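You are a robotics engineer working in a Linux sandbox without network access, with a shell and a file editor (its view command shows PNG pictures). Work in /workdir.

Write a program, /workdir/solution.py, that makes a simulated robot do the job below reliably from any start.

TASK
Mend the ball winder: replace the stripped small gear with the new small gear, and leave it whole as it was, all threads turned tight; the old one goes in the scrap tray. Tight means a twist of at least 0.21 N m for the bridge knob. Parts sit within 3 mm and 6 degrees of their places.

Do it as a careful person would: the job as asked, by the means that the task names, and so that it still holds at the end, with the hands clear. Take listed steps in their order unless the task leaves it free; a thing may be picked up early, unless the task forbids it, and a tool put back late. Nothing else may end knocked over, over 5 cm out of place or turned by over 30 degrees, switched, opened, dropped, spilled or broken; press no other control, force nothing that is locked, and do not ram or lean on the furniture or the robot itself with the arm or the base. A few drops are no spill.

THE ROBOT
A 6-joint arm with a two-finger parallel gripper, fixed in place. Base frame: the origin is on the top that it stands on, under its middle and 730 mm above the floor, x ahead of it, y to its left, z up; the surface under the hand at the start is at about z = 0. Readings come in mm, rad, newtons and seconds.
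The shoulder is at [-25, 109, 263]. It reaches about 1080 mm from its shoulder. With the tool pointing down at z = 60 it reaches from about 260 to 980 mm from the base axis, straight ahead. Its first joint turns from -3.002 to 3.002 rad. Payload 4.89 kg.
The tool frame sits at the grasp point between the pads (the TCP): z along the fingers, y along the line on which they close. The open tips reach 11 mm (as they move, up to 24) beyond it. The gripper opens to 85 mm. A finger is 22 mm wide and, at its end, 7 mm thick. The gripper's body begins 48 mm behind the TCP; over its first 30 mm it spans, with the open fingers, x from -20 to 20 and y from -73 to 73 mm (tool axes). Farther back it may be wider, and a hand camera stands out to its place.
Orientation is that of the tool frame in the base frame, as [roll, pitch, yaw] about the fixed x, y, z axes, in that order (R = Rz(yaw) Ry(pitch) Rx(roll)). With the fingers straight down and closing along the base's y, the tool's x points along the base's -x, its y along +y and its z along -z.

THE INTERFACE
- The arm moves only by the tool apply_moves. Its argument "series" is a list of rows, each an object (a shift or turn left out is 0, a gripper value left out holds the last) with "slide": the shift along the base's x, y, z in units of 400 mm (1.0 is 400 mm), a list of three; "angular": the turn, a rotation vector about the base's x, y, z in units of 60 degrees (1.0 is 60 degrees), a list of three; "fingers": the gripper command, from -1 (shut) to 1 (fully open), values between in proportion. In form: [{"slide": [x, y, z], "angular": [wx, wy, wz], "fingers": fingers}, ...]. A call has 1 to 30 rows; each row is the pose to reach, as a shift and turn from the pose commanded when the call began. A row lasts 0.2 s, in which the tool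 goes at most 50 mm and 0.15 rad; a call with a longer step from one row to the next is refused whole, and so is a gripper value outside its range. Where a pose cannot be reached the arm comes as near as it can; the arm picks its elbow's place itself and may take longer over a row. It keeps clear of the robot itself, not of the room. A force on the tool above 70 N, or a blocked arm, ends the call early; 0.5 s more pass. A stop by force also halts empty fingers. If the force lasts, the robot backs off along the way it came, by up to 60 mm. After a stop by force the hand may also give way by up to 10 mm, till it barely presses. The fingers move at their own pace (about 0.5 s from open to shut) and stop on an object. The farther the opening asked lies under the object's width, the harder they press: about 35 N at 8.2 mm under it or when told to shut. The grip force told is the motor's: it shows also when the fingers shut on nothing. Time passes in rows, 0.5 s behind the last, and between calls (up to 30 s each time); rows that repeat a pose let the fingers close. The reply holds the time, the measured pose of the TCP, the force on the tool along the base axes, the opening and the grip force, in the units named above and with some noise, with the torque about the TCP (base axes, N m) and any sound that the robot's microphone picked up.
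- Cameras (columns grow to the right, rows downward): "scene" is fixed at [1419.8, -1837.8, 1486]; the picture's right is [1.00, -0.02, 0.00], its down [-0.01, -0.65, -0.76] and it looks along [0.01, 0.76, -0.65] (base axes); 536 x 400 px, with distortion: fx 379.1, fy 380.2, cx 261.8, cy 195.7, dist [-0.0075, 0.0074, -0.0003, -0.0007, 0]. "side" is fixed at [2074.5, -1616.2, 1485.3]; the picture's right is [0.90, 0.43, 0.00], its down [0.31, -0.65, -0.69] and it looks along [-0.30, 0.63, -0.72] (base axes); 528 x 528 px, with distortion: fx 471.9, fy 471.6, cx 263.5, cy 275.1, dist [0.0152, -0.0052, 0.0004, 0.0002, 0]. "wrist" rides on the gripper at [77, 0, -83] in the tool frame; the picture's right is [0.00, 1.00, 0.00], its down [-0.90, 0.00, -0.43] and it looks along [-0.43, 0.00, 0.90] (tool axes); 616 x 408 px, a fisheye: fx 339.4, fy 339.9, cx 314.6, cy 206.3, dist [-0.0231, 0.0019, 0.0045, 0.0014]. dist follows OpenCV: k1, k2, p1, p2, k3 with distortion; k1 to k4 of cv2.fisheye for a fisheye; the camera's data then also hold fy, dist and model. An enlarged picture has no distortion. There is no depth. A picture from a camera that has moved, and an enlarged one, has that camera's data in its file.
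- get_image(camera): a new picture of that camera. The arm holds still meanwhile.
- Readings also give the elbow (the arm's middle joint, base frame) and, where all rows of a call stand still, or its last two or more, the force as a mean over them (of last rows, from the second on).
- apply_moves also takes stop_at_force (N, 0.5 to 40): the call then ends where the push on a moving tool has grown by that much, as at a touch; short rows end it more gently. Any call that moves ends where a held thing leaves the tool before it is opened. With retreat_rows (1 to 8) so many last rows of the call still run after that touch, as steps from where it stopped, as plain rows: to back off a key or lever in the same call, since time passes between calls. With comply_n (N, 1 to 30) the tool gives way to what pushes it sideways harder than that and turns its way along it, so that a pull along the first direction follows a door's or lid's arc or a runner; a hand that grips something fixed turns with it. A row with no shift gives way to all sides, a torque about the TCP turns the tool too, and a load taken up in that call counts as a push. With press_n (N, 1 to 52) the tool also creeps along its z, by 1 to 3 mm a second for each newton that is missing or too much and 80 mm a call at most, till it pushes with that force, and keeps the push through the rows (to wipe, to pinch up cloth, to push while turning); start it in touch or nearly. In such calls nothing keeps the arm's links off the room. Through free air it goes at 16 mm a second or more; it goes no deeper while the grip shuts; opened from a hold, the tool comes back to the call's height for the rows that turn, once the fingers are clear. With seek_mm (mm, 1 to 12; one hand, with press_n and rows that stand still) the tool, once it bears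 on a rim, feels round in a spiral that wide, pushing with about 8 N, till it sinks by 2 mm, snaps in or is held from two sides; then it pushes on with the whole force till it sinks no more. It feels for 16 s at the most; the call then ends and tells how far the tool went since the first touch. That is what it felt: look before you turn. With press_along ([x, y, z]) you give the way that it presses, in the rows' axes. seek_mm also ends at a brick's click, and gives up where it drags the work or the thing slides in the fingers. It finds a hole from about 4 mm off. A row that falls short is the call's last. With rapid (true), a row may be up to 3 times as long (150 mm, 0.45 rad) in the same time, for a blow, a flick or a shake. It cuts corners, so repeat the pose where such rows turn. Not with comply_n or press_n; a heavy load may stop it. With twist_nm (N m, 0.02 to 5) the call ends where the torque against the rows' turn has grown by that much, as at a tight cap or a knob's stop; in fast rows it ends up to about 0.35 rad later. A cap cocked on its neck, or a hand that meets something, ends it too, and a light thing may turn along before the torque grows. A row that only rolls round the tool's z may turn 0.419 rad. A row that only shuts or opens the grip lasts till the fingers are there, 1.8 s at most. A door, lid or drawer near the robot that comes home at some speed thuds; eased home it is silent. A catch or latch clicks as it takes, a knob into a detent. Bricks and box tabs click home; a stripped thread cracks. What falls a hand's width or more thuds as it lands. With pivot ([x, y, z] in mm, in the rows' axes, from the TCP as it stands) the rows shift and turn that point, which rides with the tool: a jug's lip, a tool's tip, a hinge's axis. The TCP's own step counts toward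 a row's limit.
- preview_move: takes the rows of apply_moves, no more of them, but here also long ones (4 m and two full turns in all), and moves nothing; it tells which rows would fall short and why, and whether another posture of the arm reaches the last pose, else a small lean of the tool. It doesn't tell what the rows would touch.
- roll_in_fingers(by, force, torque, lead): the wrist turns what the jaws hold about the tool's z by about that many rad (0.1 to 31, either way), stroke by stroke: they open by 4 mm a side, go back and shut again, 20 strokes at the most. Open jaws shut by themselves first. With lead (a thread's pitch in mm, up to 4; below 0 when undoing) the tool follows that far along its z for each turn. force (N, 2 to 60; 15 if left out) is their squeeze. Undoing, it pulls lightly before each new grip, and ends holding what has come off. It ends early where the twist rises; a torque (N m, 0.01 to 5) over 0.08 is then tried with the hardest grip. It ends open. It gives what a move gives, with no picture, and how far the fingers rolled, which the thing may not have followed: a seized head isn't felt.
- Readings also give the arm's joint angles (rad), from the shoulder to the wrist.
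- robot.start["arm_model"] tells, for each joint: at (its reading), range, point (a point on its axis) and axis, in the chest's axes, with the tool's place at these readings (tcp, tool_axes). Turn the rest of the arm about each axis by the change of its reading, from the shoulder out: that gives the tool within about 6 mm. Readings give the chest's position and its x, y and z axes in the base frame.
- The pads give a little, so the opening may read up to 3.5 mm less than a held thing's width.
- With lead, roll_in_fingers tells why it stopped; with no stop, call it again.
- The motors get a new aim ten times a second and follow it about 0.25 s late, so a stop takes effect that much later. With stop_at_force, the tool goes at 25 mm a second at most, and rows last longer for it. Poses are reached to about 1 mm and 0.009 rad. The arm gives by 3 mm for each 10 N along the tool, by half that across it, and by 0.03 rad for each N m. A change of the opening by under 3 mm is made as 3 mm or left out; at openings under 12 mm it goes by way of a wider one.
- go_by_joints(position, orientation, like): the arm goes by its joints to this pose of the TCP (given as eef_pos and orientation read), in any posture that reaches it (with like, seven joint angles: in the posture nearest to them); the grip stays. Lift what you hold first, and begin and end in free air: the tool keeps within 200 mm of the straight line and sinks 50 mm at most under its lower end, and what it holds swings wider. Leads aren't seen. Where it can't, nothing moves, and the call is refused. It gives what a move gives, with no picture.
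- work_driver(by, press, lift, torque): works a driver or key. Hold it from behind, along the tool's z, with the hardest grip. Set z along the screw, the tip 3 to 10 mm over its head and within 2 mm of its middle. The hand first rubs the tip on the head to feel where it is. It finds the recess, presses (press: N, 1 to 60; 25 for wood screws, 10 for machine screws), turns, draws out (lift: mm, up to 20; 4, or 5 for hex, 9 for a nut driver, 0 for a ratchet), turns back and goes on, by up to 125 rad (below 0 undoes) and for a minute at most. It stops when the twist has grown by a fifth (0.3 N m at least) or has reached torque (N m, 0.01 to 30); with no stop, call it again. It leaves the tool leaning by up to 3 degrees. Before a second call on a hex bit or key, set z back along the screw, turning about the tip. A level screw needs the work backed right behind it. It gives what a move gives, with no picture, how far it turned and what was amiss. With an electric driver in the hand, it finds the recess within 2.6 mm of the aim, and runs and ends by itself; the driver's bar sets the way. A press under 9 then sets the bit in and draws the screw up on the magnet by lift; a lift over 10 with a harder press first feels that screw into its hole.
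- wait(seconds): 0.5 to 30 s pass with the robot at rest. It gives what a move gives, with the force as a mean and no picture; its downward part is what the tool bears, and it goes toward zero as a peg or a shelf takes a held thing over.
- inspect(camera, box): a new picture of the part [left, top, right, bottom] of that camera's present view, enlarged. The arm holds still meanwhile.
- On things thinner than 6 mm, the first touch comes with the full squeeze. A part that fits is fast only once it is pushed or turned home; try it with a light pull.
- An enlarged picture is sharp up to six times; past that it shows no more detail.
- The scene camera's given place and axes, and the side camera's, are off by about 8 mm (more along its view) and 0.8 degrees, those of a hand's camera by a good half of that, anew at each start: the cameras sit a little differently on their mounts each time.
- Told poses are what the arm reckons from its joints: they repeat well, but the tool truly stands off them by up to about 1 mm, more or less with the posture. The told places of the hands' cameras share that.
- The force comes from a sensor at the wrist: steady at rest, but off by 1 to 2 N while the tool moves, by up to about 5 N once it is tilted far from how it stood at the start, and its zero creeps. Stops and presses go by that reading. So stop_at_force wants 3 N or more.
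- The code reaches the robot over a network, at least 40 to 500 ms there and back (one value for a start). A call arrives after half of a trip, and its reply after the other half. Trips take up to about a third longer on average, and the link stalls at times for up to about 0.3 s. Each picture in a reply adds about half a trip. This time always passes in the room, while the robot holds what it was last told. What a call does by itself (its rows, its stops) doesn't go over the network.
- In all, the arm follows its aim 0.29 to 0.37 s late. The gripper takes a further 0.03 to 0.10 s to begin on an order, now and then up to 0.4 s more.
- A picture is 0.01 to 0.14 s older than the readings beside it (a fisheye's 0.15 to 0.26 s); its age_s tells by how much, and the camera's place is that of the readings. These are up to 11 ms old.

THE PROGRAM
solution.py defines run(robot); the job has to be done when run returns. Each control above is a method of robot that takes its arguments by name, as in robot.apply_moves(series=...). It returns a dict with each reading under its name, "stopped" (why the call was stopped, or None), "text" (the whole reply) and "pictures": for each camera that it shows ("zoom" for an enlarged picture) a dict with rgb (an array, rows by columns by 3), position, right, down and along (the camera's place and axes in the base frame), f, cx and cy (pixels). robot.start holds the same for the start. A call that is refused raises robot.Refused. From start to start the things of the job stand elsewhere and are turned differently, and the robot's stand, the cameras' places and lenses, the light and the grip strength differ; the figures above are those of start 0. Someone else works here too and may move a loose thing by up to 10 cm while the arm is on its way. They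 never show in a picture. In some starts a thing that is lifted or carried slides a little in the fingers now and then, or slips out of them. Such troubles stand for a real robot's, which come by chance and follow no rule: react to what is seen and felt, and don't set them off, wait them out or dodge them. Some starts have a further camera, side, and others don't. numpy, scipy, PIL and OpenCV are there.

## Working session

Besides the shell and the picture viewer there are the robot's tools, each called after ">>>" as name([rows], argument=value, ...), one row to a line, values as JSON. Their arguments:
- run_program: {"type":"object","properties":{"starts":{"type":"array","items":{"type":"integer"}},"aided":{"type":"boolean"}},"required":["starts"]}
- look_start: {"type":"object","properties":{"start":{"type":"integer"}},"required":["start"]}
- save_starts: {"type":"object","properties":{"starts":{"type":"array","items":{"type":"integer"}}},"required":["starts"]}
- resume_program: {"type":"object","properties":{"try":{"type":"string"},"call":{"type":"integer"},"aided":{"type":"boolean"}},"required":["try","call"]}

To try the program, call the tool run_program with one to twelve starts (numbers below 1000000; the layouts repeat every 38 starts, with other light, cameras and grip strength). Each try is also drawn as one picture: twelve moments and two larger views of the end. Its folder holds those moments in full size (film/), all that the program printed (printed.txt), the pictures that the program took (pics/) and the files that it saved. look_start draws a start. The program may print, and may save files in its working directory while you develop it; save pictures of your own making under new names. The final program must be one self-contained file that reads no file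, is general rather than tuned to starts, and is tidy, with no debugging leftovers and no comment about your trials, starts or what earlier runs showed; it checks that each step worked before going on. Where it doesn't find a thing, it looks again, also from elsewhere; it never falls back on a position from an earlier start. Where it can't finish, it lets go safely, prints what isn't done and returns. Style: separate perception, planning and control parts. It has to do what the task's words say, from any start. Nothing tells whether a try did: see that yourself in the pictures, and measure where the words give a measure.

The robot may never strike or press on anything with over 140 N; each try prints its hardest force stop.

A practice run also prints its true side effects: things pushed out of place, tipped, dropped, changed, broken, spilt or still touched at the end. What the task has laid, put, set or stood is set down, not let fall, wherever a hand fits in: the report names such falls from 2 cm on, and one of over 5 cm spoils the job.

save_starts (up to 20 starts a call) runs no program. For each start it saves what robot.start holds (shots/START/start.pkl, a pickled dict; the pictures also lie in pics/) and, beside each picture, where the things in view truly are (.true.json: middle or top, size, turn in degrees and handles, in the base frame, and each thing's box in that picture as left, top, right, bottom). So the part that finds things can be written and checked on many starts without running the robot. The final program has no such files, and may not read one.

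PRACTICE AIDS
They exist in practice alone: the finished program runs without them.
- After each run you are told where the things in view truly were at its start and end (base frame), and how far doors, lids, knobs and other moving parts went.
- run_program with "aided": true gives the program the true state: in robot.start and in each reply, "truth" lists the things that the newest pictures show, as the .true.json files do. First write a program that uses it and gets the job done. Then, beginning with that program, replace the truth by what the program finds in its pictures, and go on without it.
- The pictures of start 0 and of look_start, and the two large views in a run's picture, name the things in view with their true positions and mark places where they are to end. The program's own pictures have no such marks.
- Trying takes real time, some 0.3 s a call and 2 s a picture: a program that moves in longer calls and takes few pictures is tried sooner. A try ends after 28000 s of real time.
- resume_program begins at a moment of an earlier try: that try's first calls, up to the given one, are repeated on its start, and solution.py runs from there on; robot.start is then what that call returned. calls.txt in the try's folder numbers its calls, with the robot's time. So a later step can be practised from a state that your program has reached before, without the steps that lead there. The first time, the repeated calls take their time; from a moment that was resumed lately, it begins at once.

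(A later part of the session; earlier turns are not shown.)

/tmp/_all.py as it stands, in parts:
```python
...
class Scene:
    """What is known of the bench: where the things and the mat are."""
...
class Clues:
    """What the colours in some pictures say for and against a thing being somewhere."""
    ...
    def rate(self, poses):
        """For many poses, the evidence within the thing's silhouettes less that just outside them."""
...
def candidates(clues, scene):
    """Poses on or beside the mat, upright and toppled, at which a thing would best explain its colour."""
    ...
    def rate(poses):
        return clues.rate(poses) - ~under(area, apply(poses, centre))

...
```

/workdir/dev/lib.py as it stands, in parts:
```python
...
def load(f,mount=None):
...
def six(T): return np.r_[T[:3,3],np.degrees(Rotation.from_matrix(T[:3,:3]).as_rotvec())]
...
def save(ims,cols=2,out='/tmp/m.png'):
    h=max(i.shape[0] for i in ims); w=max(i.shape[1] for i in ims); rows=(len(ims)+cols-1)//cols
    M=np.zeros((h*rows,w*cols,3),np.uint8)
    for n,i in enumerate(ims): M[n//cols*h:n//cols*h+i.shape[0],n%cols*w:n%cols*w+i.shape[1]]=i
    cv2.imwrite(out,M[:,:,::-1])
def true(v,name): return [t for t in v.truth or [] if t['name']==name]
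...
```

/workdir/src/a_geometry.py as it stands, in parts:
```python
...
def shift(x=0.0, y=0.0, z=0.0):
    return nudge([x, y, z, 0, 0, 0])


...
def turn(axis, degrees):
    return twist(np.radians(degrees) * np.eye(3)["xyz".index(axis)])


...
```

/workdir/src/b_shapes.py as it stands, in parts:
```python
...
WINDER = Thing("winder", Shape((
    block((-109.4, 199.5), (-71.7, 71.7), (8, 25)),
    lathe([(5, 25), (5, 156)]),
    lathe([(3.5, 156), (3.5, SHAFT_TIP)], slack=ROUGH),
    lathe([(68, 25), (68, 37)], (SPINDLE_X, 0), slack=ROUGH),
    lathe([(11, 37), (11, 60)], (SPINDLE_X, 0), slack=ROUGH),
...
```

```bash
cd /workdir; cat src/e_planning.py src/f_control.py
```

```text
# ======================================================================================
# Planning
# ======================================================================================

STANDOFF = 60.0   # the hand comes to a grasp, and leaves it, along its fingers from this far
HEADROOM = 15.0   # kept under the hand and its load on the way


class Trouble(Exception):
    """A step did not go as planned."""


class Kinematics:
    """The arm's joints, to tell which poses it takes up with ease."""

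    MOST_BACKWARD = -0.19   # rad; the upper arm is kept from leaning into the room behind

    def __init__(self, start):
        model, chest = start["arm_model"], np.array(start["chest position"])
        real = np.any(model["axis"], axis=1)
        self.angles, self.limits, self.axes = (np.array(model[key])[real] for key in ("at", "range", "axis"))
        self.points = np.array(model["point"])[real] + chest
        self.tool = shift(*(chest + model["tcp"]))
        self.tool[:3, :3] = np.transpose(model["tool_axes"])

    def polar(self, pose):
        """A tool pose as radius, bearing and height about the first joint, and azimuth, tilt and roll."""
        x, y = pose[:2, 3] - self.points[0, :2]
        turns = Rotation.from_matrix((pose @ DOWN)[:3, :3]).as_euler("ZYX")
        return np.r_[np.hypot(x, y), np.arctan2(y, x), pose[2, 3], turns]

    def cartesian(self, polar):
        radius, bearing, height, *turns = polar
        place = self.points[0, :2] + radius * np.array([np.cos(bearing), np.sin(bearing)])
        return shift(*place, height) @ twist(Rotation.from_euler("ZYX", turns).as_rotvec()) @ DOWN

    def forward(self, angles):
        """The tool's poses and Jacobians for many sets of joint angles."""
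        frames, axes, points = np.tile(LEVEL, (len(angles), 1, 1)), [], []
        for axis, point, turned in zip(self.axes, self.points, (angles - self.angles).T):
            axes.append(frames[:, :3, :3] @ axis)
            points.append(frames[:, :3, :3] @ point + frames[:, :3, 3])
            joint = np.tile(LEVEL, (len(angles), 1, 1))
            joint[:, :3, :3] = Rotation.from_rotvec(turned[:, None] * axis).as_matrix()
            joint[:, :3, 3] = point - joint[:, :3, :3] @ point
            frames = frames @ joint
        tools = frames @ self.tool
        columns = [np.c_[np.cross(axis, tools[:, :3, 3] - point), 300 * axis] for axis, point in zip(axes, points)]
        return tools, np.stack(columns, axis=2)

    def reaches(self, poses, bend=0.4):
        """For each pose, whether it is within easy reach, with the elbow bent by so much at least."""
        change = np.array([self.polar(pose) for pose in poses]) - self.polar(self.tool)
        angles, poses = np.tile(self.angles, (len(poses), 1)), np.array(poses)
        angles[:, 0] += change[:, 1]
        angles[:, 5] += change[:, 1] - change[:, 3]
        for _ in range(12):
            tools, jacobians = self.forward(angles)
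            turns = Rotation.from_matrix(poses[:, :3, :3] @ tools[:, :3, :3].transpose(0, 2, 1)).as_rotvec()
            errors = np.c_[poses[:, :3, 3] - tools[:, :3, 3], 300 * turns]
            steps = (np.linalg.pinv(jacobians) @ errors[..., None])[..., 0]
            angles += steps / np.maximum(np.abs(steps).max(axis=1, keepdims=True) / 0.4, 1)
        within = (angles > self.limits[:, 0] + 0.05) & (angles < self.limits[:, 1] - 0.05)
        supple = (angles[:, 2] > bend) & (np.sin(angles[:, 4]) > 0.25)
        return (np.abs(errors).max(axis=1) < 1) & within.all(axis=1) & supple & (angles[:, 1] > self.MOST_BACKWARD)


def intrusion(relief, pose, points):
    """How deep some points reach into a relief; below 0 if they stay clear."""
    placed = apply(pose, points)
    return (under(relief, placed) - placed[:, 2]).max()


def taut(heights):
    """The lowest line without dips that stays above the heights."""
    stations = np.arange(len(heights))
    corners = np.vstack([np.c_[stations, heights], [(0, -1), (stations[-1], -1)]])
    top = sorted(index for index in ConvexHull(corners).vertices if index < len(heights))
    return np.interp(stations, top, heights[top])


def standoff(tool):
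    return tool @ shift(z=-STANDOFF)


class Planner:
    def __init__(self, start, scene):
        self.scene = scene
        self.arm = Kinematics(start)
        picture = start["pictures"]["wrist"]
        self.lens = inverse(tool_pose(start)) @ camera_pose(picture)

    def route(self, start, goal, load):
        """A low arc from above the start to above the goal, on which the load's points stay clear."""
        count = int(max(distance(start, goal) / 8, angle(start, goal) / 2)) + 2
        relief = self.scene.relief(HEADROOM)
        for bulge in (0, 60, 120):
            polars = np.linspace(self.arm.polar(start), self.arm.polar(goal), count)
            polars[:, 0] += bulge * np.sin(np.linspace(0, np.pi, count))
            poses = [self.arm.cartesian(polar) for polar in polars]
            lifts = taut(np.array([max(intrusion(relief, pose, load) + HEADROOM, 0) for pose in poses]))
            path = [raised(pose, lift) for pose, lift in zip(poses, lifts)]
            easy = self.arm.reaches(path, bend=0.1)
            if easy[easy.argmax():].all():
                return path
        raise Trouble("the arm finds no way there")

    def viewpoint(self, target, span, azimuths=(0, -40, 40), tilts=(25, 10, 45)):
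        """A tool pose from which a point shows above the fingers; None if none is within reach."""
        ahead = heading(self.scene.poses[WINDER]) + FRONT if WINDER in self.scene.poses else 0.0
        seen_at = apply(self.lens @ turn("x", 12), (0, 0, span))
        poses = [shift(*target) @ facing(ahead + azimuth, tilt) @ shift(*-seen_at)
                 for azimuth in azimuths for tilt in tilts]
        return next(compress(poses, self.arm.reaches(poses)), None)

    def lookouts(self):
        """Poses from which to search for the winder."""
        return [self.viewpoint(apply(turn("z", bearing), (560, 0, 0)), 510) for bearing in (65, 45, 20, -5)]

    def overviews(self):
        """Poses from which the mat is seen, to the left and right of the winder and in front of it."""
        places = ((-170, -45), (250, -45), (45, -120), (-330, -45), (400, -45), (45, 60))
        return [self.viewpoint(apply(self.scene.poses[WINDER], (x, y, 0)), 400) for x, y in places]

    def sides(self):
        """Poses from which the winder is seen from several sides."""
        middle = apply(self.scene.poses[WINDER], (45, 0, 30))
        return [self.viewpoint(middle, 330, *turns) for turns in
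                (((70, 50), (0, 15)), ((-70, -50), (0, 15)), ((0,), (0, 10)), ((0,), (55, 45)))]

    def can_work(self, part, tool, relief):
        """Whether the open hand has room at a pose, and the arm reaches it and the space over it."""
        fingers = hand(part.opening).skin
        return (max(intrusion(relief, pose, fingers) for pose in (tool, standoff(tool))) < 1
                and self.arm.reaches([tool, standoff(tool), raised(standoff(tool), 60)]).all())

    def turns(self, part):
        """The turns about its axis that leave a part as it is, the smallest first."""
        step = part.period or 15
        return [turn("z", step * count) for count in sorted(range(-int(179 / step), int(180 / step) + 1), key=abs)]

    def grasp(self, part):
        """The tool's pose, in the part's frame, at which to take it."""
        if self.scene.height_on_post(part) is not None:
            return part.grasp
        grasps = [spin @ part.grasp for spin in self.turns(part)]
        for margin in (8, 2):
            relief = self.scene.relief(margin, without=[part])
            for grasp in grasps:
                if self.can_work(part, self.scene.poses[part] @ grasp, relief):
                    return grasp
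        raise Trouble("the hand has no room to take it")

    def place_in_tray(self, part, held):
        tray = self.scene.poses[TRAY]
        floor = shift(*origin(tray) + TRAY_FLOOR * UP) @ turn("z", heading(self.scene.poses[WINDER]))
        relief = self.scene.relief(8, without=[TRAY])
        for spin in self.turns(part):
            if self.can_work(part, floor @ spin @ inverse(held), relief):
                return floor @ spin
        raise Trouble("the hand cannot get to the scrap tray")

    def lanes(self):
        """The poses at which the hand will work beside the winder, with its openings there."""
        poses = [(self.scene.home(NEW_GEAR) @ NEW_GEAR.grasp, PLATTER.opening)]
        if NEW_GEAR in self.scene.poses and not self.scene.is_home(NEW_GEAR):
            poses.append((self.scene.poses[NEW_GEAR] @ self.grasp(NEW_GEAR), NEW_GEAR.opening))
            poses.append((self.place_in_tray(OLD_GEAR, inverse(OLD_GEAR.grasp)) @ OLD_GEAR.grasp, OLD_GEAR.opening))
        return poses

    def parking(self, part, held):
        """Where to set a part down, leaving room for the bulkier parts that are still to come off."""
        lanes, booked = self.lanes(), []
        later = COVERING[COVERING.index(part) + 1:] if part in COVERING else ()
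        for other in (BRIDGE, PLATTER):
            if other in later and self.scene.is_home(other):
                booked.append((other.shape, self.free_spot(other, inverse(other.grasp), booked, lanes)))
                lanes.append((booked[-1][1] @ other.grasp, other.opening))
        return self.free_spot(part, held, booked, lanes)

    def free_spot(self, part, held, booked, lanes):
        """The free place on the mat nearest to a part's home; things there must stay under the lanes."""
        home = self.scene.home(part)
        ceiling = np.full(GRID.shape[:2], np.inf, np.float32)
        pieces = [apply(tool, piece.points) for tool, opening in lanes for piece in hand(opening).pieces]
        for points in sorted(pieces, key=lambda points: -points[:, 2].min()):
            paint(ceiling, cells(points), points[:, 2].min(), 20)
        inland = cv2.distanceTransform(self.scene.mat, cv2.DIST_L2, 5) * CELL
        places = GRID[::6, ::6][self.scene.mat[::6, ::6] > 0]
        places = np.c_[places, np.full(len(places), MAT_TOP)]
        for spacing in (40, 28, 18, 10):
            relief, spots = self.scene.relief(spacing, extra=booked), []
            for yaw in (0, 15, -15, 30, 45, 60, 90) if part is BRIDGE else (0, -40, 40, 90):
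                spin = turn("z", heading(home) + yaw) @ shift(*-part.shape.middle * [1, 1, 0])
                points = places[:, None] + apply(spin, part.shape.skin[::3])
                fits = ((under(relief, points) <= MAT_TOP) & (under(inland, points) > 0.8 * spacing)
                        & (under(ceiling, points) > points[..., 2] + 10)).all(axis=1)
                spots += [(np.linalg.norm(place - apply(home, part.shape.middle)) + 3 * abs(yaw), shift(*place) @ spin)
                          for place in places[fits]]
            spots = [spot for _, spot in sorted(spots, key=lambda entry: entry[0])[:500]]
            if spots:
                easy = self.arm.reaches([raised(spot, 170) @ inverse(held) for spot in spots])
                relief = self.scene.relief(spacing / 2, extra=booked)
                for spot in compress(spots, easy):
                    if self.can_work(part, spot @ inverse(held), relief):
                        return spot
        raise Trouble(f"there is no free place for the {part.name}")


# ======================================================================================
# Control
# ======================================================================================

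FULL_OPENING = 85.0
MOST_ROWS = 30
BRISK, CAREFUL, GUARDED, FEELING = 45.0, 30.0, 5.0, 1.5   # mm a row


def spaced(path, step, swing=0.14):
    """Poses along a path, after its first, that lie at most `step` mm and `swing` rad apart."""
    legs = [max(distance(*leg) / step, np.radians(angle(*leg)) / swing) + 1e-9 for leg in zip(path, path[1:])]
    ends = np.r_[0, np.cumsum(legs)]
    stations = np.interp(np.linspace(0, ends[-1], int(np.ceil(ends[-1])) + 1)[1:], ends, np.arange(len(path)))
    indices = np.minimum(stations.astype(int), len(legs) - 1)
    return [blend(path[index], path[index + 1], station - index) for index, station in zip(indices, stations)]


class Arm:
    """The robot's controls in terms of poses. `aim` is the pose last commanded."""

    def __init__(self, robot):
        self.robot = robot
        self.reading = robot.start
        self.aim = self.pose
        self.sounds = ""

    @property
    def pose(self):
        return tool_pose(self.reading)

    @property
    def force(self):
        return np.array(self.reading.get("mean force") or self.reading["ft_force"])

    @property
    def opening(self):
        return self.reading["width"]

    def holds(self, part):
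        return self.reading["gripper_force"] > 10 and abs(self.opening - part.width) < 4.5

    def call(self, control, **arguments):
        """Work a control; gives the reason why it stopped early, if it did."""
        self.reading = getattr(self.robot, control)(**arguments)
        self.aim = self.pose
        self.sounds += str(self.reading.get("heard") or "")
        stopped = self.reading["stopped"] or ""
        if "left the tool" in stopped:
            raise Trouble("it slipped from the fingers")
        return stopped

    def run(self, start, poses, opening=None, **limits):
        """Run from `start` through the poses, a row each. Tells whether one of the limits stopped the arm."""
        for first in range(0, len(poses), MOST_ROWS):
            batch = poses[first:first + MOST_ROWS]
            rows = [{"slide": (slide / 400).tolist(), "angular": (rotvec / np.radians(60)).tolist()}
                    for slide, rotvec in (between(start, pose) for pose in batch)]
            if opening is not None:
                rows[0]["fingers"] = 2 * opening / FULL_OPENING - 1
            stopped = self.call("apply_moves", series=rows, **limits)
            if stopped and not (limits and "asked" in stopped):
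                raise Trouble(stopped)
            if stopped:
                return True
            if "out of reach" in self.reading["text"]:
                raise Trouble("the arm fell short")
            start = self.aim = batch[-1]
        return False

    def follow(self, path, step, opening=None):
        """Go through free air: straight to the path's beginning, and on along it."""
        lead = spaced([self.pose, path[0]], step)
        rest = spaced(path, step) if len(path) > 1 else []
        self.run(self.pose, lead + lead[-1:] * (len(lead) > 1) + rest + path[-1:] * 2, opening)

    def creep(self, goal, force=6.0, step=GUARDED):
        """Go straight to a pose until something is touched; tells whether something was."""
        return self.run(self.pose, spaced([self.pose, goal], step, 0.05) + [goal] * 2, stop_at_force=force)

    def push(self, slide, step=FEELING, **limits):
        """Shift the aim, so that the arm's give loads whatever the tool is in touch with."""
        goal = moved(self.aim, slide)
        return self.run(self.aim, spaced([self.aim, goal], step) + [goal] * 2, **limits)

    def grip(self, opening):
        self.run(self.aim, [self.aim] * 3, opening)

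    def seek(self):
        self.call("apply_moves", series=[{}] * 3, press_n=8, press_along=[0, 0, -1], seek_mm=5)


class Eyes:
    """The wrist camera."""

    def __init__(self, arm):
        self.arm = arm
        self.mount = LEVEL

    def look(self):
        picture = self.arm.robot.get_image(camera="wrist")["pictures"]["wrist"]
        return View(picture, self.arm.pose, self.arm.opening, self.mount)

    def zoom(self, view, shape, pose):
        """An enlarged picture of a shape, from where the view was taken."""
        size = np.array(view.rgb.shape[1::-1])
        pixels = np.clip(view.project(apply(pose, shape.skin)), 0, size)
        half = np.clip(0.6 * np.ptp(pixels, axis=0).max(), 55, 150)
        middle = np.clip((pixels.min(axis=0) + pixels.max(axis=0)) / 2, half, size - half)
        box = np.r_[middle - half, middle + half].astype(int).tolist()
        picture = self.arm.robot.inspect(camera="wrist", box=box)["pictures"]["zoom"]
        return View(picture, self.arm.pose, self.arm.opening, self.mount)
```

```bash
cd /workdir; cat src/g_job.py src/z_debug.py
```

```text
class Mender:
    """The job, step by step. A step that fails raises Trouble."""

    ATTEMPTS = 6
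    TIGHT = 0.38   # N m

    def __init__(self, robot):
        self.arm = Arm(robot)
        self.eyes = Eyes(self.arm)
        self.scene = Scene()
        self.planner = Planner(robot.start, self.scene)
        self.part, self.held = None, None   # what is between the fingers, and its pose in the tool frame

    # ---- Getting about and looking ----

    def travel(self, goal, opening=None):
        load = hand(round(max(self.arm.opening, opening or 0))).skin
        if self.part:
            load = np.vstack([load, apply(self.held, self.part.shape.skin)])
        self.arm.follow(self.planner.route(self.arm.pose, goal, load), CAREFUL if self.part else BRISK, opening)
        if distance(self.arm.pose, goal) > 3 and self.arm.creep(goal):
            raise Trouble("the hand met something on its way")

    def tour(self, poses):
        """Pictures from each of the poses that there is."""
        for pose in poses:
            if pose is not None:
                self.travel(pose, None if self.part else FULL_OPENING)
                yield self.eyes.look()

    def survey(self):
        """Find the winder, calibrate the camera on it, and find the mat, the new gear and the tray."""
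        for view in self.tour(self.planner.lookouts()):
            fits = [calibrate([view], guess, LEVEL) for guess in candidates(Plan(view), self.scene, WINDER)]
            fit = max(fits, key=lambda fit: fit.support, default=None)
            if fit and fit.support > 0.65:
                break
        else:
            raise Trouble("the winder was not found")
        self.scene.put(WINDER, fit.pose)
        self.scene.fixtures = [(BACKDROP, fit.pose)]
        for part in (*COVERING, OLD_GEAR):
            self.scene.put(part, self.scene.home(part))
        overviews = list(self.tour(self.planner.overviews()[:2]))
        views = overviews + list(self.tour(self.planner.sides()))
        fit = calibrate(views, fit.pose, LEVEL)
        if fit.support < SURE:
            raise Trouble("the pictures of the winder do not agree")
        self.eyes.mount = fit.mount
        self.scene.put(WINDER, fit.pose)
        self.scene.map_mat(overviews)
        for thing in (NEW_GEAR, TRAY):
            if not any(self.spot(view, thing) for view in overviews):
                self.find(thing)

    def spot(self, view, thing):
        """Look for a thing in a picture: where it was, on its post, and all over. Tells whether it is there."""
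        guess = self.scene.poses.get(thing)
        looks = [lambda: search(view, self.scene, thing)]
        if isinstance(thing, Part) and not (thing is NEW_GEAR and self.scene.is_home(OLD_GEAR)):
            looks.insert(0, lambda: sight_on_post([view], self.scene, thing, self.scene.height_on_post(thing) or 0))
        if guess is not None and self.scene.height_on_post(thing) is None:
            looks.insert(0, lambda: sight([view], self.scene, thing, guess))
        for look in looks:
            fit = look()
            if fit.support > SURE:
                self.scene.put(thing, fit.pose)
                return True
        return False

    def find(self, thing, near=None):
        """Look for a thing from several places, first above the point where it is thought to be."""
        above = [] if near is None else [self.planner.viewpoint(near, 300)]
        if not any(self.spot(view, thing) for view in self.tour(above + self.planner.overviews())):
            raise Trouble(f"the {thing.name} was not found")

    def locate(self, thing):
        """Bring a thing's pose up to date from where the hand is. Tells whether it is still where it was."""
        before, view = self.scene.poses[thing], self.eyes.look()
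        if self.scene.height_on_post(thing) is not None and not self.spot(view, WINDER):
            self.find(WINDER, origin(self.scene.poses[WINDER]))
            return False
        if not self.spot(view, thing):
            self.find(thing, origin(before))
            return False
        return distance(before, self.scene.poses[thing]) < 5

    def check_hold(self, view):
        """Bring the pose of the part between the fingers up to date."""
        zoom = self.eyes.zoom(view, self.part.shape, self.arm.pose @ self.held)
        fit = sight_in_hand([zoom, view], self.scene, self.part, self.held)
        if not self.arm.holds(self.part) or fit.support < SURE:
            raise Trouble("it does not sit in the fingers as it should")
        self.held = fit.pose

    # ---- Taking and letting go ----

    def reach_for(self, part):
        """Bring the open fingers round a part, following it if it is moved meanwhile."""
        for _ in range(self.ATTEMPTS):
            if part not in self.scene.poses:
                self.find(part)
            grasp = self.planner.grasp(part)
            self.travel(standoff(self.scene.poses[part] @ grasp), part.opening)
            if not self.locate(part):
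                continue
            tool = self.scene.poses[part] @ grasp
            self.arm.follow([standoff(tool)], CAREFUL)
            self.arm.creep(tool)
            if distance(self.arm.pose, tool) < 2.5:
                view = self.eyes.look()
                fit = sight([self.eyes.zoom(view, part.shape, self.scene.poses[part]), view], self.scene, part,
                            self.scene.poses[part])
                if fit.support > SURE and distance(fit.pose @ grasp, tool) < 3:
                    self.scene.put(part, fit.pose)
                    self.arm.creep(fit.pose @ grasp, step=FEELING)
                    return
            self.arm.follow([standoff(tool)], CAREFUL)
        raise Trouble("the hand does not get round it")

    def take(self, part):
        """Grip a part and lift it clear of its post or of the ground."""
        self.reach_for(part)
        height = self.scene.height_on_post(part)
        self.held = inverse(self.arm.pose) @ self.scene.poses[part]
        if part.joint == "screws" and height is not None:
            height += self.unscrew(part)
        else:
            self.arm.grip(0)
        if not self.arm.holds(part):
            raise Trouble("the fingers missed it")
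        self.part, self.held[1, 3] = part, 0.0
        del self.scene.poses[part]
        if height is None:
            self.arm.follow([raised(self.arm.pose, HEADROOM + 3)], GUARDED)
            self.check_hold(self.eyes.look())
            return
        if part.joint == "snaps" and self.arm.push(14 * UP, stop_at_force=24):
            raise Trouble("it does not pop off")
        clear = part.tips[0] + HEADROOM - part.home[2, 3]
        while self.above_home() < clear - 4:
            if self.arm.creep(raised(self.arm.pose, clear - self.above_home()), 12):
                raise Trouble("it does not come off")
            self.check_hold(self.eyes.look())

    def release(self):
        """Open the fingers and draw them back."""
        part, self.part = self.part, None
        self.scene.put(part, self.arm.pose @ self.held)
        self.arm.grip(part.opening)
        self.arm.follow([standoff(self.arm.pose)], CAREFUL / 2)

    def set_down(self, place):
        """Lower the held part, which hangs over the place, until it stands; then let go."""
        part, tool = self.part, place @ inverse(self.held)
        if self.arm.creep(raised(tool, 5)) or not self.arm.creep(raised(tool, -14), 4, FEELING):
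            raise Trouble("it did not come to stand where expected")
        self.release()
        self.scene.put(part, shift(*origin(place)) @ turn("z", heading(self.scene.poses[part])))
        self.locate(part)

    def park(self):
        place = self.planner.parking(self.part, self.held)
        self.travel(raised(place, HEADROOM + 3) @ inverse(self.held))
        self.check_hold(self.eyes.look())
        self.arm.follow([raised(place, HEADROOM + 3) @ inverse(self.held)], GUARDED)
        self.set_down(place)

    def scrap(self):
        part = self.part
        for _ in range(self.ATTEMPTS):
            place = self.planner.place_in_tray(part, self.held)
            self.travel(standoff(raised(place, 40) @ inverse(self.held)))
            if self.locate(TRAY):
                break
        else:
            raise Trouble("the scrap tray does not stay put")
        self.check_hold(self.eyes.look())
        place = self.planner.place_in_tray(part, self.held)
        self.travel(raised(place, 40) @ inverse(self.held))
        self.set_down(place)
        if not self.in_tray(part):
            raise Trouble("it is not in the scrap tray")

    def in_tray(self, part):
        middle = apply(inverse(self.scene.poses[TRAY]) @ self.scene.poses[part], part.shape.middle)
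        return np.abs(middle[:2]).max() < 35 and middle[2] < 35

    # ---- Putting parts on ----

    def line_up(self, tip, spin):
        """Hold the part right over its post, a little above the tip."""
        def aim():
            gap = tip + HEADROOM - self.part.home[2, 3]
            return raised(self.scene.home(self.part), gap) @ spin @ inverse(self.held)

        if tip == self.part.tips[0]:
            self.travel(aim())
        for _ in range(self.ATTEMPTS):
            if distance(self.arm.pose, aim()) > 3 and self.arm.creep(aim()):
                raise Trouble("it met something over its post")
            view = self.eyes.look()
            self.check_hold(view)
            self.scene.put(self.part, self.arm.pose @ self.held)
            seen = sight([view], self.scene, WINDER, self.scene.poses[WINDER])
            del self.scene.poses[self.part]
            if seen.support < SURE:
                raise Trouble("the winder is not where it was")
            self.scene.put(WINDER, seen.pose)
            small = distance(self.arm.pose, aim()) < 2 and angle(self.arm.pose, aim()) < 1.5
            self.arm.creep(aim(), step=FEELING)
            if small:
                return
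        raise Trouble("it does not line up with its post")

    def above_home(self):
        return origin(inverse(self.scene.home(self.part)) @ self.arm.pose @ self.held)[2]

    def slide_on(self, rest):
        """Lower the held part on its post, giving way to the side, till it bears at most `rest` above its home."""
        unloaded, sought = self.arm.force, 0
        for _ in range(25):
            height = self.above_home()
            near = min(abs(height + self.part.home[2, 3] - tip) for tip in self.part.tips) < HEADROOM + 2
            slow = near or height < rest + 14
            depth = 18 if slow else min(height - rest - 10, 45)
            aside = (self.arm.force - unloaded) * [1, 1, 0]
            if np.linalg.norm(aside) > 2:
                self.arm.push(0.12 * aside)
            if not self.arm.push(-depth * UP, FEELING if slow else GUARDED, stop_at_force=7):
                continue
            if self.above_home() < rest:
                return
            if height - self.above_home() < 1.5:
                sought += 1
                if sought > 2:
                    break
                self.arm.seek()
        raise Trouble("it does not go down on its post")

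    def snap_on(self):
        for depth in (7, 2, 2):
            self.arm.push(-depth * UP, 1.0)
            if "snap" in self.arm.sounds:
                break
        self.arm.push(origin(self.arm.pose) - origin(self.arm.aim))
        if "snap" not in self.arm.sounds:
            raise Trouble("it does not snap home")

    def put_on(self):
        part = self.part
        spin = turn("z", np.ptp(SWEEP)) if part.joint == "screws" else LEVEL
        if part.period < 360:
            off = heading(part.grasp @ self.held)
            self.held = self.held @ turn("z", -part.period * round(off / part.period) if part.period else -off)
        for tip in part.tips:
            self.line_up(tip, spin)
        self.arm.sounds = ""
        self.slide_on({"slides": 2.0, "snaps": 3.5, "screws": 10.0}[part.joint])
        if part.joint == "snaps":
            self.snap_on()
        if part.joint == "screws":
            self.screw_on(part)
        self.release()
        self.scene.put(part, self.scene.home(part))
        if not self.locate(part) or not self.scene.is_home(part):
            raise Trouble("it does not sit in its place")

    # ---- The knobs ----

    def knob_hand(self, centre, azimuth):
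        return shift(*centre) @ facing(heading(self.scene.poses[WINDER]) + FRONT + azimuth)

    def regrip(self, knob, centre, azimuth):
        """Open the fingers, swing them round the knob to an azimuth, and shut them."""
        here, there = moved(self.arm.aim, centre - origin(self.arm.aim)), self.knob_hand(centre, azimuth)
        self.arm.run(self.arm.aim, [here] * 2 + spaced([here, there], BRISK, 0.4) + [there], knob.opening - 2)
        self.arm.grip(0)
        if not self.arm.holds(knob):
            raise Trouble("the fingers missed it")

    def stroke(self, centre, azimuth, load=0.0, **limits):
        """Turn the gripped knob to an azimuth, then pull it by `load` mm of the arm's give."""
        goal = self.knob_hand(centre, azimuth)
        rows = spaced([self.arm.aim, goal], BRISK, 0.4) + [raised(goal, load)] * 3
        return self.arm.run(self.arm.aim, rows, **limits)

    def unscrew(self, knob):
        """Turn a knob off its stud; gives the height that it has gained."""
        self.arm.aim = self.arm.pose
        centre, unloaded, start = origin(self.arm.pose), self.arm.force, self.arm.pose
        lead = THREAD_PITCH * np.ptp(SWEEP) / 360
        for _ in range(30):
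            self.regrip(knob, centre, SWEEP[0])
            centre = centre + lead * UP
            self.stroke(centre + 0.5 * UP, SWEEP[1], load=3.0)
            if self.arm.pose[2, 3] > centre[2] + 2.2 and self.arm.force[2] > unloaded[2] - 2.5:
                return self.arm.pose[2, 3] - start[2, 3]
        raise Trouble("it does not come off its stud")

    def screw_on(self, knob):
        """Turn the held knob, which rests on its stud, down to the bridge and tight."""
        lead = THREAD_PITCH * np.ptp(SWEEP) / 360
        centre, unloaded = origin(self.arm.pose), self.arm.force
        self.arm.push(-UP)
        self.stroke(centre - (lead + 1) * UP, SWEEP[0], load=4.0)
        if self.arm.force[2] > unloaded[2] - 3:
            raise Trouble("its thread does not take")
        centre = centre - lead * UP
        for _ in range(25):
            self.regrip(knob, centre, SWEEP[1])
            centre = centre - lead * UP
            if self.stroke(centre - 0.5 * UP, SWEEP[0], twist_nm=0.15):
                break
        if abs(self.above_home()) > 2.5:
            raise Trouble("it did not come down to the bridge")
        centre, tight = origin(self.arm.pose), 0
        for _ in range(5):
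            there = self.knob_hand(centre, 125)
            self.arm.grip(knob.opening - 2)
            self.arm.run(self.arm.pose, spaced([self.arm.pose, there], BRISK, 0.4) + [there])
            stopped = self.arm.call("roll_in_fingers", by=1.2, force=60, torque=self.TIGHT, lead=THREAD_PITCH)
            tight = tight + 1 if "torque asked" in stopped else 0
            if tight == 2:
                return
        raise Trouble("it does not get tight")

    # ---- The whole job ----

    def recover(self, part):
        """After a trouble: set down what is still held, get the hand clear, and see where the part is."""
        if self.part and self.arm.holds(part):
            near = np.hypot(*origin(inverse(self.scene.home(part)) @ self.arm.pose @ self.held)[:2]) < 15
            rise = part.tips[0] + HEADROOM - part.home[2, 3] - self.above_home() if near else HEADROOM
            self.arm.creep(raised(self.arm.pose, max(rise, 0)), 12)
            self.park()
            return
        near = origin(self.scene.poses[part] if part in self.scene.poses else self.arm.pose @ self.held)
        self.part = None
        self.arm.grip(part.opening)
        self.arm.follow([standoff(self.arm.pose)], CAREFUL / 2)
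        self.find(part, near * [1, 1, 0])

    def move(self, part, deliver):
        """Take a part and deliver it, trying anew after each trouble."""
        for attempt in range(self.ATTEMPTS):
            try:
                if attempt:
                    self.recover(part)
                self.take(part)
                deliver()
                return
            except Trouble as trouble:
                print(f"{part.name}: {trouble}")
        raise Trouble(f"the {part.name} could not be moved")

    def mend(self):
        self.survey()
        for part in COVERING:
            self.move(part, self.park)
        self.move(OLD_GEAR, self.scrap)
        for part in (NEW_GEAR, *reversed(COVERING)):
            self.move(part, self.put_on)
        self.travel(self.planner.viewpoint(apply(self.scene.poses[WINDER], (45, 0, 30)), 400))


def run(robot):
    mender = Mender(robot)
    try:
        mender.mend()
        print("The winder is mended.")
    except Trouble as trouble:
        print(f"Not done: {trouble}.")


# ---------------- development only ----------------
import pickle, time, traceback
np.set_printoptions(precision=1, suppress=True, linewidth=220)
NAMES = {CAP: 'end cap', CONE: 'winding cone', PLATTER: 'platter', CRANK: 'winder crank', LEFT_KNOB: 'bridge knob', RIGHT_KNOB: 'bridge knob',
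         BRIDGE: 'gear bridge', OLD_GEAR: 'stripped small gear', NEW_GEAR: 'new small gear', TRAY: 'winder scrap', WINDER: 'ball winder base'}
CENTRES = {CAP: (0, 0, 8), CONE: (0, 0, 42), PLATTER: (0, 0, 5), CRANK: (0, -22.5, 24.5), LEFT_KNOB: (0, 0, 9), RIGHT_KNOB: (0, 0, 9), BRIDGE: (56, 0, 5),
           OLD_GEAR: (0, 0, 18), NEW_GEAR: (0, 0, 18), TRAY: (0, 0, 4), WINDER: (45, 0, 83.5)}
class D: truth = []; n = 0; calls = 0; m = None; log = None; last = ''; clock = 0
def log(*a):
    print(f'[{D.calls} {D.clock:.0f}s]', *a, file=D.log, flush=True)
def six(T): return np.r_[T[:3, 3], np.degrees(Rotation.from_matrix(T[:3, :3]).as_rotvec())]
def versus(thing, pose):
    c = apply(pose, CENTRES[thing])
    L = [t for t in D.truth if t['name'] in (NAMES[thing], thing.name)]
    if not L: return f'at {c} lean {lean(pose):.1f} (no truth)'
    t = min(L, key=lambda t: np.linalg.norm(c - (t.get('centre') or t['top'])))
    return f"at {c} err {c - (t.get('centre') or t['top'])} yaw {heading(pose):.1f}/{t['yaw']} lean {lean(pose):.1f}/{t.get('tilt')}"
class Spy:
    def __init__(s, r): s.r = r; s.start = r.start; s.Refused = r.Refused
    def __getattr__(s, name):
        def f(**k):
            o = getattr(s.r, name)(**k); D.calls += 1; D.clock = o.get('clock', D.clock)
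            if o.get('pictures'): D.truth = o.get('truth') or []
            if name in ('apply_moves', 'roll_in_fingers', 'wait'):
                opts = {a: b for a, b in k.items() if a != 'series'}
                log('    .', name[:5], len(k.get('series', ())), opts or '', 'p', np.array(o['eef_pos']), 'f', np.array(o.get('mean force') or o['ft_force']), 'tz', o['torque'][2], 'w', o['width'], o['gripper_force'], o.get('heard') or '', (o['stopped'] or '')[:90],
                    'REACH' if 'out of reach' in o['text'] else '')
            return o
        return f
def wrap(owner, name, after=None, before=None):
    old = getattr(owner, name) if not isinstance(owner, dict) else owner[name]
    def new(*a, **k):
        if before: before(*a, **k)
        r = old(*a, **k)
        if after: after(r, *a, **k)
        return r
    owner.__setitem__(name, new) if isinstance(owner, dict) else setattr(owner, name, new)
def state():
    m = D.m
    return dict(poses={t.name: p for t, p in m.scene.poses.items()}, part=m.part and m.part.name, held=m.held, mount=m.eyes.mount,
                fixtures=[p for _, p in m.scene.fixtures], mat=np.packbits(m.scene.mat))
def keep(v, *a):
    D.n += 1; D.last = f'v_{D.calls:04d}'
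    pic = dict(jpg=cv2.imencode('.jpg', v.rgb, [1, 97, cv2.IMWRITE_JPEG_SAMPLING_FACTOR, cv2.IMWRITE_JPEG_SAMPLING_FACTOR_444])[1], told=v.told, focal=v.focal, centre=v.centre, fisheye=v.fisheye, tool=v.tool, opening=v.opening, truth=D.truth, **state())
    pic['mat'] = None if D.n % 10 else pic['mat']
    pickle.dump(pic, open(D.last + '.pk', 'wb'))
wrap(Eyes, 'look', keep); wrap(Eyes, 'zoom', keep)
G = globals()
wrap(G, 'sight', lambda r, views, scene, thing, guess: log('  sight', D.last, thing.name, f'{r.support:.2f}', 'moved', origin(r.pose) - origin(guess), versus(thing, r.pose)))
wrap(G, 'sight_on_post', lambda r, views, scene, thing, h=0: log('  onpost', D.last, thing.name, f'{r.support:.2f}', six(inverse(scene.home(thing)) @ r.pose), versus(thing, r.pose)))
wrap(G, 'sight_in_hand', lambda r, views, scene, thing, held: log('  inhand', D.last, thing.name, f'{r.support:.2f}', 'slid', six(shift(z=-15) @ r.pose @ inverse(held) @ shift(z=15)), versus(thing, views[0].tool @ r.pose)))
wrap(G, 'search', lambda r, view, scene, thing: log('  SEARCH', D.last, thing.name, f'{r.support:.2f}', versus(thing, r.pose)))
wrap(G, 'calibrate', lambda r, views, *a: log('  calibrate', len(views), f'{r.support:.2f}', six(r.mount), versus(WINDER, r.pose)))
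for name in ('take', 'park', 'scrap', 'put_on', 'recover', 'find', 'unscrew', 'screw_on', 'slide_on'):
    wrap(Mender, name, before=lambda m, *a, name=name: log(name.upper(), *[getattr(x, 'name', x) for x in a], m.part.name if m.part else ''))
wrap(Planner, 'parking', lambda r, p, part, held: log('  spot', part.name, six(r)))
_init = Trouble.__init__
def _trouble(s, *a): _init(s, *a); log('TROUBLE', *a, '<-', '/'.join(f.name for f in traceback.extract_stack()[-7:-1] if f.name != 'new'))
Trouble.__init__ = _trouble
wrap(Mender, '__init__', lambda r, m, robot: setattr(D, 'm', m))
def _stat(m, part, near=None):
    pass
_find = Mender.find
def find(m, thing, near=None):
    if isinstance(thing, Part) and near is not None and 'truth' in m.arm.robot.start:
        for v in m.tour([m.planner.viewpoint(near, 300)] + m.planner.overviews()[:3]):
            L = [t for t in D.truth if t['name'] == NAMES[thing]]
            log('LANDED', thing.name, [(t['centre'], t['yaw'], t['tilt']) for t in L])
            if any(t['tilt'] > 10 for t in L): D.bad = True
        if getattr(D, 'bad', 0): raise SystemExit
    return _find(m, thing, near)
Mender.find = find
_run = run
def run(robot):
    D.log = open('log.txt', 'w'); t = time.process_time()
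    try: _run(Spy(robot))
    except SystemExit: pass
    log('cpu', time.process_time() - t)
```

```bash
cd /workdir; cat src_v24/d_scene.py; cat dev/lib.py dev/ed.py dev/regress_find.py; ls dev runs
```

```text
class Plan:
    """A picture thrown onto the level of the mat, over the bench's grid."""

    def __init__(self, view):
        self.eye = origin(view.camera)
        points = np.dstack([GRID, np.full(GRID.shape[:2], MAT_TOP)])
        self.colours = sample(view.colours, view.project(points.reshape(-1, 3)).reshape(GRID.shape))
        coarse = points[2::4, 2::4]
        steep = np.linalg.norm(coarse[..., :2] - self.eye[:2], axis=-1) < 1.7 * self.eye[2]
        steep[steep] = view.visible(coarse[steep])
        self.seen = np.kron(steep, np.ones((4, 4), bool))

    def shows(self, colour, width=6.0):
        """The patches of a colour that are at least so wide."""
        matching = np.uint8(self.seen & within(self.colours, colour))
        matching = cv2.medianBlur(matching, round(width / CELL / 2) | 1)
        return cv2.morphologyEx(matching, cv2.MORPH_OPEN, np.ones((round(width / CELL),) * 2, np.uint8))

    def throw(self, points, height=MAT_TOP):
        """Where the sight lines through the points come to that height."""
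        return self.eye + (points - self.eye) * (self.eye[2] - height) / np.maximum(self.eye[2] - points[..., 2:], 20)

    def cover(self, solids, pose, evidence, slack=15):
        """Slide some solids till their shadow covers the evidence best; gives the score and the new pose."""
        shadows = [cells(self.throw(apply(pose @ place, piece.points)))
                   for shape, place in solids for piece in shape.pieces]
        corner = np.floor(np.vstack(shadows).min(axis=0)) - 4
        size = (np.vstack(shadows).max(axis=0) - corner + 5).astype(int)
        inside = np.zeros(size[::-1], np.float32)
        for shadow in shadows:
            paint(inside, shadow - corner, 1)
        kernel = 2 * inside - cv2.dilate(inside, np.ones((7, 7), np.uint8))
        window = cv2.getRectSubPix(evidence, (size + 2 * slack).tolist(), (corner + (size - 1) / 2).tolist())
        _, score, _, best = cv2.minMaxLoc(cv2.matchTemplate(window, kernel, cv2.TM_CCORR) / np.abs(kernel).sum())
        nearness = (self.eye[2] - apply(pose, solids[0][0].middle)[2]) / (self.eye[2] - MAT_TOP)
        return score, shift(*(np.array(best) - slack) * CELL * nearness) @ pose


class Scene:
    """What is known of the bench: where the things and the mat are."""

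    def __init__(self):
        self.poses = {}
        self.fixtures = []
        self.mat = np.zeros(GRID.shape[:2], np.uint8)

    def home(self, part):
        return self.poses[WINDER] @ part.home

    def height_on_post(self, part):
        """How far above its home a part is on its post; None if it is elsewhere."""
        if not isinstance(part, Part) or part not in self.poses:
            return None
        *aside, height = origin(inverse(self.home(part)) @ self.poses[part])
        return height if np.hypot(*aside) < 4 and abs(height) < part.tips[0] - part.home[2, 3] + 2 else None

    def is_home(self, part):
        height = self.height_on_post(part)
        return height is not None and abs(height) < 2.0

    def put(self, thing, pose):
        """Note a thing's pose. The winder takes along what is on its posts."""
        if thing is WINDER and WINDER in self.poses:
            for part in [part for part in self.poses if self.height_on_post(part) is not None]:
                self.poses[part] = pose @ inverse(self.poses[WINDER]) @ self.poses[part]
        self.poses[thing] = pose

    def members(self, thing):
        """The things that are seen as one with a thing, each with its pose in that thing's frame."""
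        if thing is not WINDER:
            return {thing: LEVEL}
        parts = [part for part in self.poses if self.is_home(part)] if WINDER in self.poses else COVERING
        return {WINDER: LEVEL} | {part: part.home for part in parts}

    def solids(self, without=()):
        return [(thing.shape, pose) for thing, pose in self.poses.items() if thing not in without] + self.fixtures

    def relief(self, margin=0.0, without=(), extra=()):
        """A map of the heights of the bench and all on it, each thing widened by the margin."""
        chart = np.float32(self.mat * MAT_TOP if self.mat.any() else self.mat + MAT_TOP)
        pieces = [apply(pose, piece.points) for shape, pose in [*self.solids(without), *extra]
                  for piece in shape.pieces]
        for points in sorted(pieces, key=lambda points: points[:, 2].max()):
            paint(chart, cells(points), points[:, 2].max(), margin)
        return chart

    def map_mat(self, views):
        green = np.max([Plan(view).shows(GREEN) for view in views], axis=0)
        _, labels, stats, _ = cv2.connectedComponentsWithStats(green)
        largest = labels == 1 + stats[1:, cv2.CC_STAT_AREA].argmax()
        paint(self.mat, cv2.findNonZero(np.uint8(largest))[:, 0], 1)


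SURE = 0.5   # the support that a fit needs to count


def refit(views, solids, guess, freedom, others, pivot=None, starts=(LEVEL,)):
    """Fit near a guess, and also farther afield in case the thing has moved."""
    freedom = np.array(freedom, float)
    near = fit_edges(views, solids, guess, np.minimum(freedom, 1.0), (1.5, 1.0), others, pivot)
    if near.support > 0.85:
        return near
    far = max((fit_edges(views, solids, guess @ start, freedom, (7, 3.5, 1.5, 1.0), others, pivot) for start in starts),
              key=lambda fit: fit.support)
    return far if far.support > near.support + 0.04 else near


def sight(views, scene, thing, guess):
    """Fit a thing that lies about where it is guessed to."""
    members = scene.members(thing)
    rocking = 3.0 if thing is CRANK else 0.0
    freedom = (8, 8, 0.5, rocking, 0, min(thing.period, 6))
    starts = [turn("z", third * thing.period / 3) for third in (0, 1, -1)] if 0 < thing.period < 30 else [LEVEL]
    solids = [(member.shape, place) for member, place in members.items()]
    return refit(views, solids, guess, freedom, scene.solids(without=members), starts=starts)


def sight_on_post(views, scene, part, height=0.0):
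    """Fit a part that is taken to be on its post, at about that height above its home."""
    freedom = (0.7, 0.7, 5, 0, 0, min(part.period, 6))
    return refit(views, [(part.shape, LEVEL)], raised(scene.home(part), height), freedom, scene.solids([part]))


def sight_in_hand(views, scene, part, held):
    """Fit a part between the fingers, where it may have slid and turned; poses are in the tool frame."""
    tool = views[0].tool
    freedom = (5, 0.7, 5, 0.5, 8, min(part.period, 4))
    fit = refit(views, [(part.shape, LEVEL)], tool @ held, freedom, (), pivot=tool @ shift(z=15))
    return Fit(inverse(tool) @ fit.pose, fit.support, fit.mount)


def candidates(plan, scene, thing):
    """Poses at which a thing would cover a patch of its colour, the likeliest first."""
    members = scene.members(thing)
    solids = [(member.shape, place) for member, place in members.items()]
    matching = plan.shows(thing.colour, 50 if thing is WINDER else 6)
    evidence = np.float32(plan.seen * (2.0 * matching - 1))
    ground = scene.relief(without=members)
    area = np.prod(np.sort(np.ptp(thing.shape.skin, axis=0))[1:]) / CELL ** 2
    ahead = heading(scene.poses[WINDER]) if WINDER in scene.poses else 0.0
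    yaws = ahead + (np.arange(-thing.period / 2, thing.period / 2, 7.5) if thing.period > 30 else np.zeros(1))
    _, _, stats, centres = cv2.connectedComponentsWithStats(matching)
    found = []
    for blob, centre in zip(stats[1:], centres[1:]):
        if not 0.08 * area < blob[cv2.CC_STAT_AREA] < 6 * area:
            continue
        seen_at = np.r_[centre * CELL - GRID_REACH, MAT_TOP]
        floor = under(ground, seen_at)
        middle = plan.throw(seen_at, floor + thing.shape.middle[2])
        found += [plan.cover(solids, shift(*middle) @ turn("z", yaw) @ shift(*-thing.shape.middle), evidence)
                  for yaw in yaws]
    distinct = []
    for score, pose in sorted(found, key=lambda entry: -entry[0]):
        if score > 0.25 and all(distance(pose, other) > 15 or angle(pose, other) > 20 for other in distinct):
            distinct.append(pose)
    return distinct[:6]


def search(view, scene, thing):
    """Look for a thing anywhere in a picture."""
    rivals = [pose for other, pose in scene.poses.items() if other is not thing and other.colour == thing.colour]
    fits = [sight([view], scene, thing, pose) for pose in candidates(Plan(view), scene, thing)]
    fits = [fit for fit in fits if all(distance(fit.pose, rival) > 15 for rival in rivals)]
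    return max(fits, key=lambda fit: fit.support, default=Fit(LEVEL, 0.0, view.mount))


def calibrate(views, guess, mount):
    """Fit the whole winder and the camera's mount together, best to pictures from several sides."""
    for view in views:
        view.mount = mount
    solids = [(WINDER.shape, LEVEL)] + [(part.shape, part.home) for part in COVERING]
    return fit_edges(views, solids, guess, (10, 10, 0.5, 0, 0, 3), (12, 8, 5, 3, 1.5, 1.5),
                     mount_freedom=(5, 5, 5, 0.7, 0.7, 0.7))

import glob,pickle,sys,time
_src=''.join(open(f).read() for f in sorted(glob.glob('/workdir/src/[a-y]_*.py')))
import os; _p='/tmp/_all.py'; open(_p+str(os.getpid()),'w').write(_src); os.replace(_p+str(os.getpid()),_p)
exec(compile(_src,'/tmp/_all.py','exec'))
np.set_printoptions(precision=2,suppress=True,linewidth=200)
THINGS={t.name:t for t in (WINDER,TRAY,*COVERING,OLD_GEAR,NEW_GEAR)}
def load(f,mount=None):
    d=pickle.load(open(f,'rb'))
    if f.endswith('.pkl'):
        T=shift(*d['eef']); T[:3,:3]=d['R']; v=View(d,T,d['width'],np.eye(4) if mount is None else mount)
    else:
        c=d['told']; P=dict(rgb=cv2.imdecode(d['jpg'],1),position=c[:3,3],right=c[:3,0],down=c[:3,1],along=c[:3,2],f=d['focal'][0],fy=d['focal'][1],cx=d['centre'][0],cy=d['centre'][1],dist=d['fisheye'],model='fisheye' if d['fisheye'] else None)
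        v=View(P,d['tool'],d['opening'],d['mount'] if mount is None else mount)
        sc=v.scene=Scene(); sc.poses={THINGS[n]:p for n,p in d['poses'].items()}; sc.fixtures=[(BACKDROP,p) for p in d['fixtures']]
        v.part=THINGS.get(d['part']); v.held=d['held']
        if WINDER in sc.poses: paint(sc.mat,cells(apply(sc.fixtures[0][1] if sc.fixtures else sc.poses[WINDER],[(x,y,0) for x in (-390,490) for y in (-210,120)])),1)
    v.truth=d.get('truth'); v.name=f; v.extra=d; return v
def six(T): return np.r_[T[:3,3],np.degrees(Rotation.from_matrix(T[:3,:3]).as_rotvec())]
def overlay(v,items,k=2,others=()):
    im=cv2.resize(v.rgb,None,fx=k,fy=k,interpolation=cv2.INTER_CUBIC)
    for i,(s,p) in enumerate(items):
        if all(pc.slack>=ROUGH for pc in s.pieces) and not s.marks: continue
        pts,*_=edge_points(v,s,p,[*items[:i],*items[i+1:],*others])
        for q in v.project(apply(p,pts)): cv2.circle(im,tuple(np.int32(((q+.5)*k-.5)*16)),12,(0,255,255),-1,cv2.LINE_AA,4)
    return im
def save(ims,cols=2,out='/tmp/m.png'):
    h=max(i.shape[0] for i in ims); w=max(i.shape[1] for i in ims); rows=(len(ims)+cols-1)//cols
    M=np.zeros((h*rows,w*cols,3),np.uint8)
    for n,i in enumerate(ims): M[n//cols*h:n//cols*h+i.shape[0],n%cols*w:n%cols*w+i.shape[1]]=i
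    cv2.imwrite(out,M[:,:,::-1])
def true(v,name): return [t for t in v.truth or [] if t['name']==name]
def label(im,t):
    im=np.ascontiguousarray(im); cv2.putText(im,t,(3,14),0,.5,(255,255,0),1); return im
def sub(f,a,b,n=1):
    f='/workdir/src/'+f; s=open(f).read(); assert s.count(a)>=1,(f,a); open(f,'w').write(s.replace(a,b,n))
def span(f,a,z,b):
    """replace from the start of a up to (not including) z"""
    f='/workdir/src/'+f; s=open(f).read(); i=s.index(a); j=s.index(z,i) if z else len(s); open(f,'w').write(s[:i]+b+s[j:])
exec(open('/workdir/dev/lib.py').read())
for run in sorted(glob.glob('runs/02[2-9]_*')):
    F=sorted(glob.glob(run+'/v_*.pk'))
    if not F: continue
    v=load(F[0]); t0=time.time(); f=search_winder(v); t=true(v,'winding cone')
    print(run[5:],round(float(f.support),2),(origin(f.pose)-t[0]['centre'])[:2].round(0) if t else None,round(heading(f.pose)),'%.1f'%(time.time()-t0),end=' | ')
dev:
b.sh
base.py
bench.py
benchshow.py
benchsum.py
build.sh
cases.pk
cases.py
colourstats.py
e1.py
ed.py
ik.py
lg.sh
lib.py
mont.py
mount0.pkl
mount8.pkl
multishow.py
plantest.py
regress_find.py
scatter.py
shapefit.py
show.py
startfind.py
t1.py
t2.py
t3.py
t4.py

runs:
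003_start0
004_start0
005_start0
006_start0
007_start0
008_start0
009_start0
010_start0
011_start8
012_start8
013_start8
014_start8
015_start8
016_start8
017_start8
018_start8
019_start8
020_start8
021_start1
021_start10
021_start11
021_start12
021_start13
021_start2
021_start3
021_start4
021_start5
021_start6
021_start7
021_start9
022_start0
022_start2
022_start21
023_start1
023_start21
023_start3
023_start4
023_start5
023_start6
023_start7
023_start8
024_start0
024_start1
024_start10
024_start11
024_start12
024_start13
024_start14
024_start15
024_start16
024_start17
024_start2
024_start9
025_start3
025_start4
025_start6
025_start9
026_start4
```

```bash
cd /workdir; cat > /tmp/w.py <<'E'
exec(open('/workdir/dev/lib.py').read())
ims=[]
for run in ('023_start1','023_start3','023_start8','024_start9'):
    v=load(sorted(glob.glob('runs/'+run+'/v_*.pk'))[0]); t=true(v,'winding cone')[0]; b=true(v,'ball winder base')[0]
    cl=Clues([v],WINDER,[])
    g=candidates(cl,Scene())
    T=shift(*t['centre'][:2],9)@turn('z',90)
    print(run,t['centre'],b['yaw'],'true rate',cl.rate(T[None]))
    for p in g: print('  ',six(p),cl.rate(p[None]))
    ims.append(np.uint8(v.rgb)); ims.append(np.uint8(np.dstack([np.clip(cl.charts[0][...,0]*127+127,0,255)]*3)))
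save(ims)
E
python3 /tmp/w.py
```

```text
023_start1 [265.0, 430.0, 122.0] 90.0 true rate [1.1]
   [261.39 527.58   1.     0.     0.   -89.23] [1.13]
   [263.25 427.68   1.     0.     0.    90.99] [1.1]
   [552.05 577.58   1.     0.     0.   -89.86] [0.95]
023_start3 [265.0, 430.0, 122.0] 90.0 true rate [1.03]
   [265.99 424.91   1.     0.     0.    89.87] [1.1]
   [265.26 530.39   1.    -0.    -0.   -90.15] [1.1]
   [542.8  560.55   1.     0.     0.   -89.65] [0.94]
023_start8 [265.0, 430.0, 122.0] 90.0 true rate [0.75]
   [257.67 518.75   1.     0.     0.   -89.47] [1.12]
   [257.76 425.86   1.     0.     0.    89.54] [1.09]
   [539.11 540.38   1.     0.     0.   -88.88] [0.91]
024_start9 [265.0, 430.0, 122.0] 90.0 true rate [1.09]
   [267.55 428.56   1.     0.     0.    90.97] [1.11]
   [270.94 519.57   1.    -0.    -0.   -90.69] [1.09]
   [550.53 549.59   1.    -0.    -0.   -90.32] [0.94]
```

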